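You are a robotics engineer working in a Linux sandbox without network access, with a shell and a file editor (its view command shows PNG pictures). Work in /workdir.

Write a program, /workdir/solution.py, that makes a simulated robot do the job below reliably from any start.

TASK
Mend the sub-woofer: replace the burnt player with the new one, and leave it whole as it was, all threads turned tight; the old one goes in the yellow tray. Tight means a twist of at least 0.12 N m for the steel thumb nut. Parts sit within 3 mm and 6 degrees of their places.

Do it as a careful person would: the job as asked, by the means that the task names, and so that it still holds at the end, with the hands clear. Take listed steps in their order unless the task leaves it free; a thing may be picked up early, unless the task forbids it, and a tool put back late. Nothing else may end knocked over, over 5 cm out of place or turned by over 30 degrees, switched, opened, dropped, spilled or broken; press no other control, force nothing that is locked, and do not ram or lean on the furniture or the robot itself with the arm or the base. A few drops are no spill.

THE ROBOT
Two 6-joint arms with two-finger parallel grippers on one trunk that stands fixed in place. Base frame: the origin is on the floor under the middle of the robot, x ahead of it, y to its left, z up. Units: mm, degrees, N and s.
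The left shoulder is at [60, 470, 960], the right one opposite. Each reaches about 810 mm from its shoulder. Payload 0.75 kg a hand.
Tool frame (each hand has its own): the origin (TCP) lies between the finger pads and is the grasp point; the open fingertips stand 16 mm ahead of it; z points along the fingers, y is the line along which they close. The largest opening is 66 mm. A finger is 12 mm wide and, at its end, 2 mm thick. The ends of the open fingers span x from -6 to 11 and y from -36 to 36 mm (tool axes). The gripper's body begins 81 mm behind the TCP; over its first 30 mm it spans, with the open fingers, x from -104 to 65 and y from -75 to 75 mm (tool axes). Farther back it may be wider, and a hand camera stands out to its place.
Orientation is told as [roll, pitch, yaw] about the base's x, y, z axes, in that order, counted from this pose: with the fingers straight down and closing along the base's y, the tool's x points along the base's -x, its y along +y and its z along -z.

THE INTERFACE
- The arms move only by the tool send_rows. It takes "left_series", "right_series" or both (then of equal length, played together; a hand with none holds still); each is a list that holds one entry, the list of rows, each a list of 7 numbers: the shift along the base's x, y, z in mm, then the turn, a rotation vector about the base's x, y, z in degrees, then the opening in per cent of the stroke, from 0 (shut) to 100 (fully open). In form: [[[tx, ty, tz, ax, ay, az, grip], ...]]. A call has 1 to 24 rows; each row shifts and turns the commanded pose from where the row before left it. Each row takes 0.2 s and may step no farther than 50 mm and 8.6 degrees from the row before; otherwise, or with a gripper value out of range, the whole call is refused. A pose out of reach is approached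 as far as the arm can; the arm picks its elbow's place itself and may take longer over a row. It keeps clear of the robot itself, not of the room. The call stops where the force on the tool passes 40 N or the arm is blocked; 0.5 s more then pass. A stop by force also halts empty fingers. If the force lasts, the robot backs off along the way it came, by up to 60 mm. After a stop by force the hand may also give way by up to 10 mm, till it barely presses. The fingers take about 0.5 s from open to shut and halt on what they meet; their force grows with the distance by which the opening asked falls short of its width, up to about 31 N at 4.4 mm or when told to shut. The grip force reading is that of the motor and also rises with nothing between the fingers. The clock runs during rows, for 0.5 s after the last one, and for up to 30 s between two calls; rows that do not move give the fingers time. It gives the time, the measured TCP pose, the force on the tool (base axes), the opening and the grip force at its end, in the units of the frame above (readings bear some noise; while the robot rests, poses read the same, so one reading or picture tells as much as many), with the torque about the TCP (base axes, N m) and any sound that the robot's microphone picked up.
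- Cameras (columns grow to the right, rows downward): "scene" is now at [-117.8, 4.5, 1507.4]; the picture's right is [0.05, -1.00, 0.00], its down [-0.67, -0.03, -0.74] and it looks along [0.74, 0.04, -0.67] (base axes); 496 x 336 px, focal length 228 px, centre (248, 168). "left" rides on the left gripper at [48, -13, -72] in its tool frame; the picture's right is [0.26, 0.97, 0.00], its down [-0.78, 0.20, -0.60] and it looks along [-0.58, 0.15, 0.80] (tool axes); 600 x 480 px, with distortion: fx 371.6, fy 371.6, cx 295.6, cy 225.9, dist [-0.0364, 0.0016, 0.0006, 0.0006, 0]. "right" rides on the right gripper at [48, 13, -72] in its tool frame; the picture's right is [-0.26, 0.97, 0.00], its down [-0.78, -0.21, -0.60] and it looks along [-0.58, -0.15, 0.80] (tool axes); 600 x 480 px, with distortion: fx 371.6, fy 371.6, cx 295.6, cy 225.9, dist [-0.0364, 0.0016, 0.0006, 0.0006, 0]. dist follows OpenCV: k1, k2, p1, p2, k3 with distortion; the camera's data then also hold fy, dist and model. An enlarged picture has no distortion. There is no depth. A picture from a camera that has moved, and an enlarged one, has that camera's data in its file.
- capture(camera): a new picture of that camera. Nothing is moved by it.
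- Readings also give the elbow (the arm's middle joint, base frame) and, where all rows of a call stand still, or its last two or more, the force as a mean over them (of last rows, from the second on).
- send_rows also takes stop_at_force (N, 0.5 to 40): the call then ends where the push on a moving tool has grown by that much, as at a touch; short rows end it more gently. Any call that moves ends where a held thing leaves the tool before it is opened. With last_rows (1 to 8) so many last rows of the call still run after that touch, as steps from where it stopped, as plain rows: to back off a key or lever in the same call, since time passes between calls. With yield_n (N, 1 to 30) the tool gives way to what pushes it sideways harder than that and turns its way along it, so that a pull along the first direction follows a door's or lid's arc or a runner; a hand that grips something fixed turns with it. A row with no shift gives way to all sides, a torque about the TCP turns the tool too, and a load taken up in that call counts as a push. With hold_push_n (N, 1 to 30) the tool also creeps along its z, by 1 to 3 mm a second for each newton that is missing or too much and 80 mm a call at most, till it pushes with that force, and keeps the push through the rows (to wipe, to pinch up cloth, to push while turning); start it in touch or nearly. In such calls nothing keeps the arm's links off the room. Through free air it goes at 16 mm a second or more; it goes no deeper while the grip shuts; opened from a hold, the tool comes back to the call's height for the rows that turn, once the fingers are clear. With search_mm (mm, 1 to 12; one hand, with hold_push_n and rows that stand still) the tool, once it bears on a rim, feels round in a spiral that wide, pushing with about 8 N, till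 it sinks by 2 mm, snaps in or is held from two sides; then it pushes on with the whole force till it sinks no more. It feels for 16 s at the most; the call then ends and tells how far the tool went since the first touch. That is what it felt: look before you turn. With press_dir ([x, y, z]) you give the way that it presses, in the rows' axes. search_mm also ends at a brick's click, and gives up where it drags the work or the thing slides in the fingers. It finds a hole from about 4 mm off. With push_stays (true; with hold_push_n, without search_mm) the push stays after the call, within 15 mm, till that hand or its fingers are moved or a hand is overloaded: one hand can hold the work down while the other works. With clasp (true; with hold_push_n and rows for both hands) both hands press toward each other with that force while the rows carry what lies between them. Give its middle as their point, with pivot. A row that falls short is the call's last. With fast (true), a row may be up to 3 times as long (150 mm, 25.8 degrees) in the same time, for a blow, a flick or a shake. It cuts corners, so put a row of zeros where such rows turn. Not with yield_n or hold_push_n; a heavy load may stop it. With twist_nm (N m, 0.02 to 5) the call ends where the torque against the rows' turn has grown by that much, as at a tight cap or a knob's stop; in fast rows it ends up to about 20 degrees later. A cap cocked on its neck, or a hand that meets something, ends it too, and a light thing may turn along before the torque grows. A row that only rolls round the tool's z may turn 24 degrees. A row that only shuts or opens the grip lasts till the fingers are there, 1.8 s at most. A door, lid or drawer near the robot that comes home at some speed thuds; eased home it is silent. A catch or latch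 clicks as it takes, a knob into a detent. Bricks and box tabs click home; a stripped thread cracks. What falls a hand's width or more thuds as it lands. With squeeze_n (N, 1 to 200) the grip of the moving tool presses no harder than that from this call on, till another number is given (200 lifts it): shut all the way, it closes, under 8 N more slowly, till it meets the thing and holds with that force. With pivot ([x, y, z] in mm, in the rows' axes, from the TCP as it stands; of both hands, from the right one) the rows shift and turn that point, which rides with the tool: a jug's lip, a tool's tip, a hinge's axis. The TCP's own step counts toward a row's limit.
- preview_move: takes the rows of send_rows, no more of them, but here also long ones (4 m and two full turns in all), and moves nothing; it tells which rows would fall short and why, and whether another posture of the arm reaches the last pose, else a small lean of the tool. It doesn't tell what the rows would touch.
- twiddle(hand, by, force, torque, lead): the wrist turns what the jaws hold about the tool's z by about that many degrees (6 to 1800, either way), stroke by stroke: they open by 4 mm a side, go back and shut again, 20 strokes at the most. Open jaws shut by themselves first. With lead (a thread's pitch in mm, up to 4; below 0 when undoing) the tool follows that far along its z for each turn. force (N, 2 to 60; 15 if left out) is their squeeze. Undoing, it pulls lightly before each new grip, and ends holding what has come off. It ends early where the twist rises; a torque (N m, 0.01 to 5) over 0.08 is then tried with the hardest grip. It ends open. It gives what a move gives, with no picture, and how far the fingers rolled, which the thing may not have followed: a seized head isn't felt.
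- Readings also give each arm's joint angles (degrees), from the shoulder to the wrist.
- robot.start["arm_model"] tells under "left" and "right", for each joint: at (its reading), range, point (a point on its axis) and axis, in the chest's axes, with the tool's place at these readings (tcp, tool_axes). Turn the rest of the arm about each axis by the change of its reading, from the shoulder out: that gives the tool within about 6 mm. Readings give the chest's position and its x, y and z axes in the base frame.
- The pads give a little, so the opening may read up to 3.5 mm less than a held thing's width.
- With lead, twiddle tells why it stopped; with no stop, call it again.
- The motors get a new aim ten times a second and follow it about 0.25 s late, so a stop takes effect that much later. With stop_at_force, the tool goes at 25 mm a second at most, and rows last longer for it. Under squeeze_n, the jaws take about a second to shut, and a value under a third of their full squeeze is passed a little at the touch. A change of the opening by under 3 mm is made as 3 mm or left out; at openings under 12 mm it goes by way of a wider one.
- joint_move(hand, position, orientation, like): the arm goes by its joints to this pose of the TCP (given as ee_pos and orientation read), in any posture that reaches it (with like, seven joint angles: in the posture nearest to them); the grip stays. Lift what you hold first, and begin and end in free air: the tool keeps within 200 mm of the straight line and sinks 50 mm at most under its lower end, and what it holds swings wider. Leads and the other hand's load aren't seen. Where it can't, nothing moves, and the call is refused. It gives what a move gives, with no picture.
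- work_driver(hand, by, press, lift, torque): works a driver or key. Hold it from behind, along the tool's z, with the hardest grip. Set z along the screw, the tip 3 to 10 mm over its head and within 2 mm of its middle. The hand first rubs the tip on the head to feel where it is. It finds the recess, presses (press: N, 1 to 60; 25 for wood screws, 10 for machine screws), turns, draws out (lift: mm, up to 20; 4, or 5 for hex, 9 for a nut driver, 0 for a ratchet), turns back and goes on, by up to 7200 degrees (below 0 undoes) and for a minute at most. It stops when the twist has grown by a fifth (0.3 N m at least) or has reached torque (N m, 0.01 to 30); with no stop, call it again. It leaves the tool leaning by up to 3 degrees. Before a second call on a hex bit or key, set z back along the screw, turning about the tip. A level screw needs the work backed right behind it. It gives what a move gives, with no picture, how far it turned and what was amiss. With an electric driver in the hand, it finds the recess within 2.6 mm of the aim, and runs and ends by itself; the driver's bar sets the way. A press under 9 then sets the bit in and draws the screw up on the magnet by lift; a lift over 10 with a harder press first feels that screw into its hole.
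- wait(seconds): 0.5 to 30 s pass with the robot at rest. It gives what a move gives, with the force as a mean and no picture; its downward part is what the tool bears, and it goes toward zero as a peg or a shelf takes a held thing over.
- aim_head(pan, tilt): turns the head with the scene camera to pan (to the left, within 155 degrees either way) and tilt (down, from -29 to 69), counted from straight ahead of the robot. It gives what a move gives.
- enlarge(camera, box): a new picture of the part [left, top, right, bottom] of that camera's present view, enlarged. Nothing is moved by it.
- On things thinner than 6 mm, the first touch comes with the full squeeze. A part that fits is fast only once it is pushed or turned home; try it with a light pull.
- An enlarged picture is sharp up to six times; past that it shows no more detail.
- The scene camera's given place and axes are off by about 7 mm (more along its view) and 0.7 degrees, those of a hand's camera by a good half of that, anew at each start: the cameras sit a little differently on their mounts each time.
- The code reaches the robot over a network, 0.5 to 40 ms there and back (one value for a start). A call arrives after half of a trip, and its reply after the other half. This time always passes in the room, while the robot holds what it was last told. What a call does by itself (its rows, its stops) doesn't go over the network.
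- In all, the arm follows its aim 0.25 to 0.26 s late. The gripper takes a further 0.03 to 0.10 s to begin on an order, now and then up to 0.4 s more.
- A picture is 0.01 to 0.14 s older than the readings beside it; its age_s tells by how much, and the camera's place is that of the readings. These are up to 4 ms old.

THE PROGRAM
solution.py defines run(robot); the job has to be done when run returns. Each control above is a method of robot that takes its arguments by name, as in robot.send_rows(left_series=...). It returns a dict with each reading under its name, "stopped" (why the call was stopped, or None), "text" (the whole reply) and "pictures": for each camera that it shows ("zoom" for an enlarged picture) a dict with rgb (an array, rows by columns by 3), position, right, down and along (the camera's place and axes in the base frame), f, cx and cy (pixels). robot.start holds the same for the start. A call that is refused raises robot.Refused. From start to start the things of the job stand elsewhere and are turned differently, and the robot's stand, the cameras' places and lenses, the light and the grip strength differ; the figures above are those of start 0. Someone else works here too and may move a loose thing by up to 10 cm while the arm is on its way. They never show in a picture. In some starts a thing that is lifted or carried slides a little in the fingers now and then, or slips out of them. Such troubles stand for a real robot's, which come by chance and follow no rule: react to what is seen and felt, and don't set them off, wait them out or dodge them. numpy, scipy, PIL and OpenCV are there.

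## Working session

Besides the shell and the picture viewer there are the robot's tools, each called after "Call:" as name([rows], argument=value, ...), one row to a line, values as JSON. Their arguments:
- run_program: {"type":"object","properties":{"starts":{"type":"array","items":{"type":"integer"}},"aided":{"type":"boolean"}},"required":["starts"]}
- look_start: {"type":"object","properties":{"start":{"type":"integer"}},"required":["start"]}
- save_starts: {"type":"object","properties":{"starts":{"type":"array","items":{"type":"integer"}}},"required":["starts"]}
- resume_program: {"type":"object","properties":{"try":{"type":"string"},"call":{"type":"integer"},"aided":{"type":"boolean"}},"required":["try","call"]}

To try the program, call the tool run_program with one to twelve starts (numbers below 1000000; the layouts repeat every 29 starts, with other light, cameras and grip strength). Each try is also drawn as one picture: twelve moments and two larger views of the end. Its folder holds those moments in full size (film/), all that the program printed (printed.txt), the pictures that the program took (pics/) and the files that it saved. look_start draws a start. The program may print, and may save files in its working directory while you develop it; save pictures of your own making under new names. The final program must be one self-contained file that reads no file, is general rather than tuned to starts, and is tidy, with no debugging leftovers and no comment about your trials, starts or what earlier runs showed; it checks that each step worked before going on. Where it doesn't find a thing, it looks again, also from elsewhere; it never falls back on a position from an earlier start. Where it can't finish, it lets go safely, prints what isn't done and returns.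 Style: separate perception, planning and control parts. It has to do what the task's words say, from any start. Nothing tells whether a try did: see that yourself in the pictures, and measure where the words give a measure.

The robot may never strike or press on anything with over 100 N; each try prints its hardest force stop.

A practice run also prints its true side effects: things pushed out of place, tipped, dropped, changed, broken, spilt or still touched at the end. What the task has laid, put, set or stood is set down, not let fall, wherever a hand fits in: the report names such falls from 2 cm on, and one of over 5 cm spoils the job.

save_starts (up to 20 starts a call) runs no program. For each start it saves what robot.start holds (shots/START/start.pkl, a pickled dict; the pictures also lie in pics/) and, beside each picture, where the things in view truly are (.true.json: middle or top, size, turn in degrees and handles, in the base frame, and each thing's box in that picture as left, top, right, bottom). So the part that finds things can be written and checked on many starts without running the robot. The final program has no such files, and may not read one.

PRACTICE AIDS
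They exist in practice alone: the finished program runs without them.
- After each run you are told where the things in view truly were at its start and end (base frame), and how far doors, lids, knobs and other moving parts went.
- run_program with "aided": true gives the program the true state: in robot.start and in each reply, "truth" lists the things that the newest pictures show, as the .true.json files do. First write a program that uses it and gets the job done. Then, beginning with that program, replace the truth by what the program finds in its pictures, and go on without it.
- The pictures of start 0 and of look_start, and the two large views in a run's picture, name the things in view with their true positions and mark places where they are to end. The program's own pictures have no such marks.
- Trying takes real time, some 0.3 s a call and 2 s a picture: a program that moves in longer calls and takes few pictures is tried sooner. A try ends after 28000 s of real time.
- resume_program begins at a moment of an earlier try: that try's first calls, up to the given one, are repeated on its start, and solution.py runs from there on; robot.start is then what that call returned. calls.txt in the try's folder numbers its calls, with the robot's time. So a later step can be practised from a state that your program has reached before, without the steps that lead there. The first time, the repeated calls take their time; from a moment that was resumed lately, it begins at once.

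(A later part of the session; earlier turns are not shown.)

View /workdir/view/a.jpg

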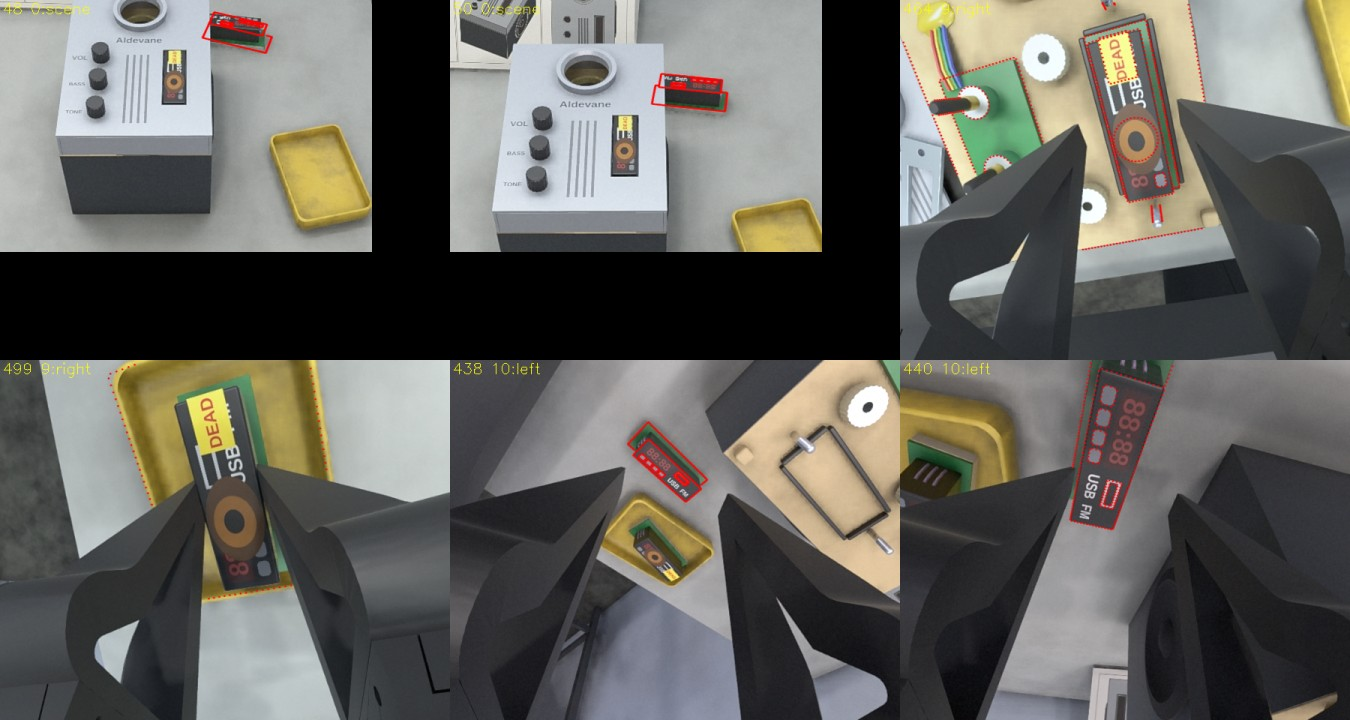

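```bash
cd /workdir; ls; wc -l src/*
```

```text
__pycache__
dev.py
exp
mk.sh
old
pics
runs
shots
solution.py
src
start0
tools
view
vis0.py
   96 src/a_geometry.py
  367 src/b_vision.py
  130 src/c_shapes.py
   99 src/d_world.py
  141 src/e_model.py
   50 src/f_ground.py
  279 src/g_plan.py
  260 src/h_hand.py
  231 src/i_eyes.py
  248 src/j_skills.py
  166 src/k_job.py
 2067 total
```

```bash
cd /workdir; cat src/a_geometry.py src/b_vision.py
```

```text
from contextlib import contextmanager, suppress
from copy import copy

import cv2
import numpy as np
from scipy.spatial import cKDTree
from scipy.spatial.transform import Rotation

# ======================================================================================
# Geometry: poses are 4 x 4 matrices, lengths are in mm and angles in degrees
# ======================================================================================

UP = np.array([0., 0., 1.])
FINGERS_DOWN = np.diag([-1., 1., -1.])


def pose(rotation=None, place=(0, 0, 0)):
    T = np.eye(4)
    T[:3, 3] = place
    if rotation is not None:
        T[:3, :3] = rotation
    return T


def shift(x=0., y=0., z=0.):
    return pose(None, (x, y, z))


def turn(vector):
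    return cv2.Rodrigues(np.radians(np.asarray(vector, float)))[0]


def spin(angle):
    return pose(turn(angle * UP))


def motion(six):
    return pose(turn(six[3:6]), six[:3])


def inv(T):
    return pose(T[:3, :3].T, -T[:3, :3].T @ T[:3, 3])


def apply(T, points):
    return np.asarray(points, float) @ T[:3, :3].T + T[:3, 3]


def rotvec(T):
    return Rotation.from_matrix(T[:3, :3]).as_rotvec(degrees=True)


def gap(goal, now):
    """The shift and the turn, in world axes, that take one pose to the other."""
    return np.r_[goal[:3, 3] - now[:3, 3], rotvec(goal[:3, :3] @ now[:3, :3].T)]


def moved(T, six):
    """The pose shifted, and turned about its own origin, in world axes."""
    return pose(turn(six[3:]) @ T[:3, :3], T[:3, 3] + six[:3])


def norm(vector):
    return float(np.linalg.norm(vector))


def unit(vectors):
    vectors = np.asarray(vectors, float)
    return vectors / np.maximum(np.linalg.norm(vectors, axis=-1, keepdims=True), 1e-9)


def wrap(angle, period=360.):
    return (angle + period / 2) % period - period / 2


def heading(T):
    return float(np.degrees(np.arctan2(T[1, 0], T[0, 0])))


def tilt(T):
    return float(np.degrees(np.arccos(np.clip(T[2, 2], -1, 1))))


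def level(T):
    return shift(*T[:3, 3]) @ spin(heading(T))


def grid(*axes):
    return np.stack(np.meshgrid(*axes, indexing="ij"), -1).reshape(-1, len(axes)).astype(float)


def ring(radius, count):
    angles = np.linspace(0, 2 * np.pi, count, endpoint=False)
    return radius * np.c_[np.cos(angles), np.sin(angles)]


# ======================================================================================
# Perception: fitting edge models to pictures
# ======================================================================================

class View:
    """A picture with its camera. `read` is the camera's pose as told, `pose` as believed."""

    def __init__(self, picture):
        self.rgb = np.ascontiguousarray(picture["rgb"], np.uint8)
        self.height, self.width = self.rgb.shape[:2]
        self.focal = np.array([picture["f"], picture.get("fy", picture["f"])], float)
        self.centre = np.array([picture["cx"], picture["cy"]], float) - .5
        self.dist = np.array(picture.get("dist", np.zeros(5)), float)
        axes = np.column_stack([picture["right"], picture["down"], picture["along"]])
        self.read = pose(Rotation.from_matrix(axes).as_matrix(), picture["position"])
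        self.pose = self.read
        self.screens = []  # (shape, pose in the camera) of things that hide others
        self.gradients = gradients(self.rgb, .8)
        self.white = float(np.percentile(self.rgb[::4, ::4].max(-1), 85))

    def project(self, points):
        """Pixels of points that are given in the camera's frame."""
        flat = points[..., :2] / np.maximum(points[..., 2:], 1.)
        x, y = flat[..., 0], flat[..., 1]
        r2 = np.minimum(x * x + y * y, 3.)
        k1, k2, p1, p2, k3 = self.dist
        k = 1 + r2 * (k1 + r2 * (k2 + r2 * k3))
        return np.stack([x * k + 2 * p1 * x * y + p2 * (r2 + 2 * x * x),
                         y * k + p1 * (r2 + 2 * y * y) + 2 * p2 * x * y], -1) * self.focal + self.centre

    def pixels(self, points):
        """Pixels of points that are given in the world."""
        return self.project(apply(inv(self.pose), points))

    def rays(self, pixels):
        matrix = np.array([[self.focal[0], 0, self.centre[0]], [0, self.focal[1], self.centre[1]], [0, 0, 1]])
        flat = cv2.undistortPoints(np.asarray(pixels, float).reshape(-1, 1, 2), matrix, self.dist)
        return unit(np.c_[flat.reshape(-1, 2), np.ones(len(flat))])

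    def inside(self, pixels, border=3):
        return (pixels > border).all(-1) & (pixels < np.array([self.width, self.height]) - 1 - border).all(-1)

    def screened(self, points):
        """Which points (camera frame) lie behind a known thing."""
        hidden = np.zeros(len(points), bool)
        for shape, T in self.screens:
            back = inv(T)
            hidden |= shape.hides(apply(back, points), back[:3, 3])
        return hidden

    def silhouettes(self):
        """The view with no edges but those between dark things and bright ones."""
        view = copy(self)
        view.gradients = gradients(np.clip(self.rgb, .42 * self.white, .6 * self.white), .8)
        return view

    def overhead(self, xs, ys, level):
        """A level plane as seen from above (rows by ys, columns by xs), and where it is in sight."""
        x, y = np.meshgrid(xs, ys)
        points = apply(inv(self.pose), np.dstack([x, y, np.full(x.shape, level)]))
        pixels = self.project(points).astype(np.float32)
        crowding = (xs[1] - xs[0]) * self.focal[0] / max(np.median(points[..., 2]), 50)
        source = cv2.GaussianBlur(self.rgb, (0, 0), max(.4 * crowding, .3))
        sparse = points[::3, ::3]
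        screened = self.screened(sparse.reshape(-1, 3)).reshape(sparse.shape[:2]).astype(np.uint8)
        screened = cv2.resize(cv2.dilate(screened, np.ones((3, 3))), x.shape[::-1]) > 0
        return (cv2.remap(source, pixels, None, cv2.INTER_LINEAR, borderMode=cv2.BORDER_REPLICATE),
                self.inside(pixels) & (points[..., 2] > 15) & ~screened)


DARK, GREY, YELLOW, GREEN = range(4)


def colours(rgb, white):
    """How much, from 0 to 1, pixels are of each of the colours above."""
    red, green, blue = np.moveaxis(np.asarray(rgb, np.float32) + 1, -1, 0)
    most, least = np.maximum(np.maximum(red, green), blue), np.minimum(np.minimum(red, green), blue)
    light = (most / white - .5) / .25
    return np.clip([1 - light, np.minimum(light + .7, (least / most - .74) / .08),
                    ((np.minimum(red, green) - blue) / most - .3) / .12,
                    (1 - np.maximum(red, blue) / green - .05) / .1], 0, 1)


def gradients(rgb, blur):
    smooth = cv2.GaussianBlur(rgb.astype(np.float32), (0, 0), blur)
    return cv2.Sobel(smooth, -1, 1, 0, scale=1 / 8), cv2.Sobel(smooth, -1, 0, 1, scale=1 / 8)


def edge_maps(rgb, cell):
    """Coarse maps of edge strength: 16 by the way to the bright side, then 8 for either side."""
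    gx, gy = gradients(rgb, 1.1)
    channel = (gx * gx + gy * gy).argmax(-1)[..., None]
    gx, gy = (np.take_along_axis(g, channel, -1)[..., 0] for g in (gx, gy))
    power, angle = gx * gx + gy * gy, np.arctan2(gy, gx)
    maps = []
    for sector in range(16):
        along = np.maximum(np.cos(angle - np.float32(sector * np.pi / 8)), 0)
        strength = cv2.dilate(power / (power + 16) * along ** 8, np.ones((cell | 1, cell | 1)))
        maps.append(cv2.GaussianBlur(strength, (0, 0), .6 * cell)[::cell, ::cell])
    return np.array(maps + [np.maximum(maps[k], maps[k + 8]) for k in range(8)])


class Shape:
    """A rigid thing: sampled edges, spots of known colour, and the solids that can hide them.

    An edge's sign is +1 where the inside of an outline is the brighter side, -1 where it is
    the darker one, and 0 where that depends on the light or the background."""

    def __init__(self, step):
        self.step = step
        self.points, self.tangents, self.signs = np.zeros((0, 3)), np.zeros((0, 3)), np.zeros(0)
        self.spots, self.tints = np.zeros((0, 3)), np.zeros(0, int)
        self.hulls, self.posts, self.flanks, self.corners = [], [], [], []

    def _add(self, points, tangents, sign):
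        self.points = np.r_[self.points, points]
        self.tangents = np.r_[self.tangents, tangents]
        self.signs = np.r_[self.signs, np.broadcast_to(sign, len(points))]

    def line(self, start, end, sign=0):
        start, end = np.array(start, float), np.array(end, float)
        count = max(1, int(norm(end - start) / self.step))
        self._add(start + np.outer((np.arange(count) + .5) / count, end - start),
                  np.tile(unit(end - start), (count, 1)), sign)

    def rect(self, x0, x1, y0, y1, z, sign=0):
        corners = [(x0, y0, z), (x1, y0, z), (x1, y1, z), (x0, y1, z)]
        for k in range(4):
            self.line(corners[k - 1], corners[k], sign)

    def circle(self, x, y, z, radius, sign=0):
        cos, sin = ring(1, max(12, int(2 * np.pi * radius / self.step))).T
        self._add(np.c_[x + radius * cos, y + radius * sin, z + 0 * cos], np.c_[-sin, cos, 0 * cos], sign)

    def paint(self, tint, places, z):
        self.spots = np.r_[self.spots, np.c_[places, np.full(len(places), z)]]
        self.tints = np.r_[self.tints, [tint] * len(places)]

    def hull(self, normals, offsets):
        """A convex solid: all points p with normals @ p <= offsets."""
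        self.hulls.append((np.array(normals, float), np.array(offsets, float) - .15))

    def block(self, x0, x1, y0, y1, z0, z1):
        self.hull(np.r_[np.eye(3), -np.eye(3)], [x1, y1, z1, -x0, -y0, -z0])
        self.corners.append(grid((x0, x1), (y0, y1), (z0, z1)))

    def post(self, x, y, z0, z1, radius, sign=None):
        """An upright cylinder; given a sign, its two flanks count as edges."""
        self.posts.append((x, y, z0 + .15, z1 - .15, radius - .15))
        self.corners.append(np.array([(x + dx, y + dy, z) for dx, dy in ring(radius, 12) for z in (z0, z1)]))
        if sign is not None:
            self.flanks.append((x, y, z0, z1, radius, sign))

    def join(self, other, place):
        x, y, z = place
        self._add(other.points + place, other.tangents, other.signs)
        self.corners += [corners + place for corners in other.corners]
        self.hulls += [(normals, offsets + normals @ place) for normals, offsets in other.hulls]
        self.posts += [tuple(np.add(post, (x, y, z, z, 0))) for post in other.posts]
        self.flanks += [tuple(np.add(flank, (x, y, z, z, 0, 0))) for flank in other.flanks]
        return self

    def hides(self, points, eye):
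        way = eye - points + 1e-7
        hidden = np.zeros(len(points), bool)
        for normals, offsets in self.hulls:
            speed = way @ normals.T
            when = (offsets - points @ normals.T) / speed
            hidden |= np.where(speed < 0, when, 0).max(1, initial=0) < np.where(speed > 0, when, 1).min(1, initial=1)
        for x, y, z0, z1, radius in self.posts:
            off = points[:, :2] - (x, y)
            a, b = (way[:, :2] ** 2).sum(1), (off * way[:, :2]).sum(1)
            root = np.sqrt(np.maximum(b * b - a * ((off * off).sum(1) - radius ** 2), 0))
            low, high = (z0 - points[:, 2]) / way[:, 2], (z1 - points[:, 2]) / way[:, 2]
            enter = np.maximum(np.maximum((-b - root) / a, np.minimum(low, high)), 0)
            hidden |= enter < np.minimum(np.minimum((-b + root) / a, np.maximum(low, high)), 1)
        return hidden

    def edges(self, eye):
        """Points, tangents and signs of the edges that can be seen from the eye."""
        points, tangents, signs = [self.points], [self.tangents], [self.signs]
        for x, y, z0, z1, radius, sign in self.flanks:
            away = eye[:2] - (x, y)
            if norm(away) < 1.3 * radius:
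                continue
            count = max(2, int(1.5 * (z1 - z0) / self.step))
            heights = z0 + (z1 - z0) * (np.arange(count) + .5) / count
            for side in (-1, 1):
                angle = np.arctan2(away[1], away[0]) + side * np.arccos(radius / norm(away))
                points.append(np.outer(heights, UP) + (x + radius * np.cos(angle), y + radius * np.sin(angle), 0))
                tangents.append(np.tile(side * UP, (count, 1)))
                signs.append(np.full(count, sign))
        points, tangents, signs = map(np.concatenate, (points, tangents, signs))
        free = ~self.hides(points, eye)
        return points[free], tangents[free], signs[free]


class Fit:
    """A shape's pose in a camera, with how much of its outline the picture bears out."""

    def __init__(self, T, weights, covariance):
        self.T, self.covariance = T, covariance
        self.support, self.count = float(np.sum(weights)), len(weights)
        self.merit = self.support / (self.count + 10)


def outline(view, shape, T):
    """The visible edge points of a shape at T: places in the camera, pixels, normals, signs."""
    points, tangents, signs = shape.edges(inv(T)[:3, 3])
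    points, tangents = apply(T, points), tangents @ T[:3, :3].T
    pixels = view.project(points)
    along = unit(view.project(points + .1 * tangents) - pixels)
    keep = (points[:, 2] > 15) & view.inside(pixels) & ~view.screened(points)
    return points[keep], pixels[keep], np.c_[along[:, 1], -along[:, 0]][keep], signs[keep]


def nearest_edges(view, pixels, normals, signs, width):
    """For each edge point: how far along its normal the picture's edge lies, and a weight."""
    span, step = np.ceil(2.5 * width) + 1, .5 if width < 3 else 1.
    offsets = np.arange(-span, span + .1, step)
    at = (pixels[:, None] + offsets[None, :, None] * normals[:, None]).astype(np.float32)
    gx, gy = (cv2.remap(g, at[..., 0], at[..., 1], cv2.INTER_CUBIC) for g in view.gradients)
    nx, ny = normals[:, 0, None, None], normals[:, 1, None, None]
    across = gx * nx + gy * ny
    size = np.sqrt((across ** 2).mean(-1))
    parallel = np.sqrt(((gy * nx - gx * ny) ** 2).mean(-1)) < .5 * size + .5
    valid = (parallel & (across.sum(-1) * signs[:, None] >= 0))[:, 1:-1]
    before, here, after = size[:, :-2], size[:, 1:-1], size[:, 2:]
    peak = valid & (here > before) & (here >= after) & (here > 1.5)
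    distance = offsets[1:-1] + step * np.clip(
        .5 * (before - after) / np.minimum(before - 2 * here + after, -1e-6), -.5, .5)
    weight = peak * here ** 2 / (here ** 2 + 12.) * np.exp(-.5 * (distance / width) ** 2)
    best = np.arange(len(pixels)), (weight * np.sqrt(here)).argmax(1)
    return distance[best], weight[best]


def refine(view, shape, prior, frame, spread, start=None, widths=(6, 4, 3, 2, 1.5, 1, 1, 1)):
    """Fits a shape's pose in the camera. `spread` is the doubt about the prior pose: three
    shifts and three turns along the axes of `frame`, which is given in the camera too."""
    T = prior if start is None else start
    stiffness, back = np.asarray(spread, float) ** -2, inv(frame)
    for width in widths:
        points, pixels, normals, signs = outline(view, shape, T)
        if len(points) < 8:
            return Fit(T, [], np.diag(1 / stiffness))
        distance, weight = nearest_edges(view, pixels, normals, signs, width)
        change = back @ T @ inv(prior) @ frame
        state = gap(change, np.eye(4))
        slope = np.stack([((view.project(points + .05 * frame[:3, k]) - pixels) * normals).sum(1) / .05
                          for k in range(3)], 1)
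        jacobian = np.c_[slope, np.radians(np.cross(apply(back, points) - state[:3], slope))]
        trust = weight / (.35 * width ** 2 * max(1, weight.sum() / 60))
        information = jacobian.T @ (jacobian * trust[:, None]) + np.diag(stiffness)
        step = np.linalg.solve(information, jacobian.T @ (trust * distance) - stiffness * state)
        T = frame @ moved(change, step) @ back @ prior
    return Fit(T, weight, np.linalg.inv(information))


def sectors(normals, signs):
    """The index into View.edge_maps for each edge point."""
    normals = normals * np.where(signs < 0, -1, 1)[..., None]
    sector = np.round(np.arctan2(normals[..., 1], normals[..., 0]) * 8 / np.pi).astype(int) % 16
    return np.where(signs == 0, 16 + sector % 8, sector)


def thinned(count, most):
    return np.linspace(0, count - 1, min(count, most)).astype(int)


def swivel_guesses(view, shape, T, reach, rolls=(-5, 0, 5), keep=8, cell=3):
    """Poses of a shape that suit the picture if the camera looks up to `reach` pixels astray."""
    _, pixels, normals, signs = outline(view, shape, T)
    if len(pixels) < 8:
        return []
    some = thinned(len(pixels), 300)
    pixels, normals, signs = pixels[some], normals[some], signs[some]
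    cells, spare = int(reach / cell) + 1, 30
    maps = np.pad(edge_maps(view.rgb, cell), [(0, 0)] + [(cells + spare,) * 2] * 2, constant_values=.15)
    middle, peaks = pixels.mean(0), []
    for roll in rolls:
        R = turn(roll * UP)[:2, :2]
        corners = np.round(((pixels - middle) @ R.T + middle) / cell).astype(int) + spare
        score = sum(maps[k, y:y + 2 * cells + 1, x:x + 2 * cells + 1]
                    for k, (x, y) in zip(sectors(normals @ R.T, signs), corners))
        peaks += [(score[y, x], roll, (x - cells) * cell, (y - cells) * cell)
                  for y, x in np.argwhere(score >= cv2.dilate(score, np.ones((5, 5))))]
    guesses = []
    for _, roll, dx, dy in sorted(peaks, reverse=True)[:keep]:
        old, new = view.rays([middle, middle + (dx, dy)])
        guesses.append(pose(turn(np.degrees(np.cross(old, new))) @ turn(roll * old)) @ T)
    return guesses


def colour_match(view, shape, T):
    """How well the picture bears out the colours of a shape at T: the worst of them counts."""
    points = apply(T, shape.spots)
    pixels = view.project(points)
    seen = view.inside(pixels) & ~view.screened(points) & ~shape.hides(shape.spots, inv(T)[:3, 3])
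    if not seen.any():
        return 1.
    found = colours([cv2.getRectSubPix(view.rgb, (3, 3), tuple(map(float, pixel))).mean((0, 1))
                     for pixel in pixels[seen]], view.white)
    tints = shape.tints[seen]
    return min(1., min(float(found[tint, tints == tint].mean()) for tint in set(tints)) / .7)


def overhead_guesses(view, shape, rest, centre, radius, headings, keep=10, cell=3):
    """Likely poses of a shape that lies as in `rest` on a level surface near the centre."""
    points, spots = apply(rest, shape.points), apply(rest, shape.spots)
    face = max(points[:, 2], key=lambda z: np.sum(np.abs(points[:, 2] - z) < 1))
    some = np.flatnonzero(np.abs(points[:, 2] - face) < 5)
    some = some[thinned(len(some), 140)]
    normals = np.cross(shape.tangents[some] @ rest[:3, :3].T, -UP)
    painted = np.abs(spots[:, 2] - face) < 20
    marks = np.r_[points[some], spots[painted]]
    weights = np.r_[np.full(len(some), 1 / len(some)), np.full(painted.sum(), .6 / max(painted.sum(), 1))]

    extent = np.linalg.norm(marks[:, :2], axis=1).max()
    size = max(extent / 24, 1.2)  # of a cell, in mm
    cells, spare = int(radius / size) + 1, int(extent / size) + 2
    steps = np.arange(-(cells + spare) * cell, (cells + spare) * cell + 1) * size / cell
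    rgb, seen = view.overhead(centre[0] + steps, centre[1] + steps, centre[2] + face)
    maps = np.r_[edge_maps(rgb, cell), colours(cv2.blur(rgb, (cell, cell))[::cell, ::cell], view.white)]
    maps[:, ~seen[::cell, ::cell]] = .15

    best, turned = np.zeros((2, 2 * cells + 1, 2 * cells + 1), np.float32)
    for angle in headings:
        R = turn(angle * UP)
        corners = np.round(marks @ R[:2].T / size).astype(int) + spare
        layers = np.r_[sectors(normals @ R[:2].T, shape.signs[some]), 24 + shape.tints[painted]]
        score = np.zeros_like(best)
        for layer, (x, y), weight in zip(layers, corners, weights):
            score += np.float32(weight) * maps[layer, y:y + 2 * cells + 1, x:x + 2 * cells + 1]
        turned[score > best] = angle
        best = np.maximum(best, score)
    peaks = sorted(np.argwhere(best >= cv2.dilate(best, np.ones((7, 7)))), key=lambda at: -best[tuple(at)])
    return [shift(*centre) @ shift((x - cells) * size, (y - cells) * size) @ spin(turned[y, x]) @ rest
            for y, x in peaks[:keep]]


def best_standing(view, shape, guesses, rise=2., lean=.7):
    """Refines guesses of where a shape stands; gives the best one's score, from 0 to 1, and pose."""
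    best, back = (0., None), inv(view.pose)
    for guess in guesses:
        fit = refine(view, shape, back @ guess, back @ shift(*guess[:3, 3]), (10, 10, rise, lean, lean, 10),
                     widths=(4, 3, 2, 1.5, 1, 1))
        score = fit.support / (fit.count + .1 * len(shape.points)) * colour_match(view, shape, fit.T)
        if score > best[0]:
            best = score, view.pose @ fit.T
    return best


def fit_fingers(views, shapes, told):
    """Fits the tool's pose in its camera to the fingers at several openings; gives a score and the pose."""
    def fit_all(views, T, widths):
        merits = []
        for view, shape in zip(views, shapes):
            fit = refine(view, shape, told, np.eye(4), (4, 4, 4, .4, .4, .4), T, widths)
            T, widths, merits = fit.T, widths[-3:], merits + [fit.merit]
        return np.mean(merits), T

    plain = [view.silhouettes() for view in views]
    score, T = max((fit_all(plain, told @ shift(*start), (12, 8, 6, 4, 3, 2, 1.5, 1.5))
                    for start in grid(*[(0, -6, 6)] * 3)), key=lambda found: found[0])
    return score, fit_all(views, T, (1.5, 1, 1, 1))[1]
```

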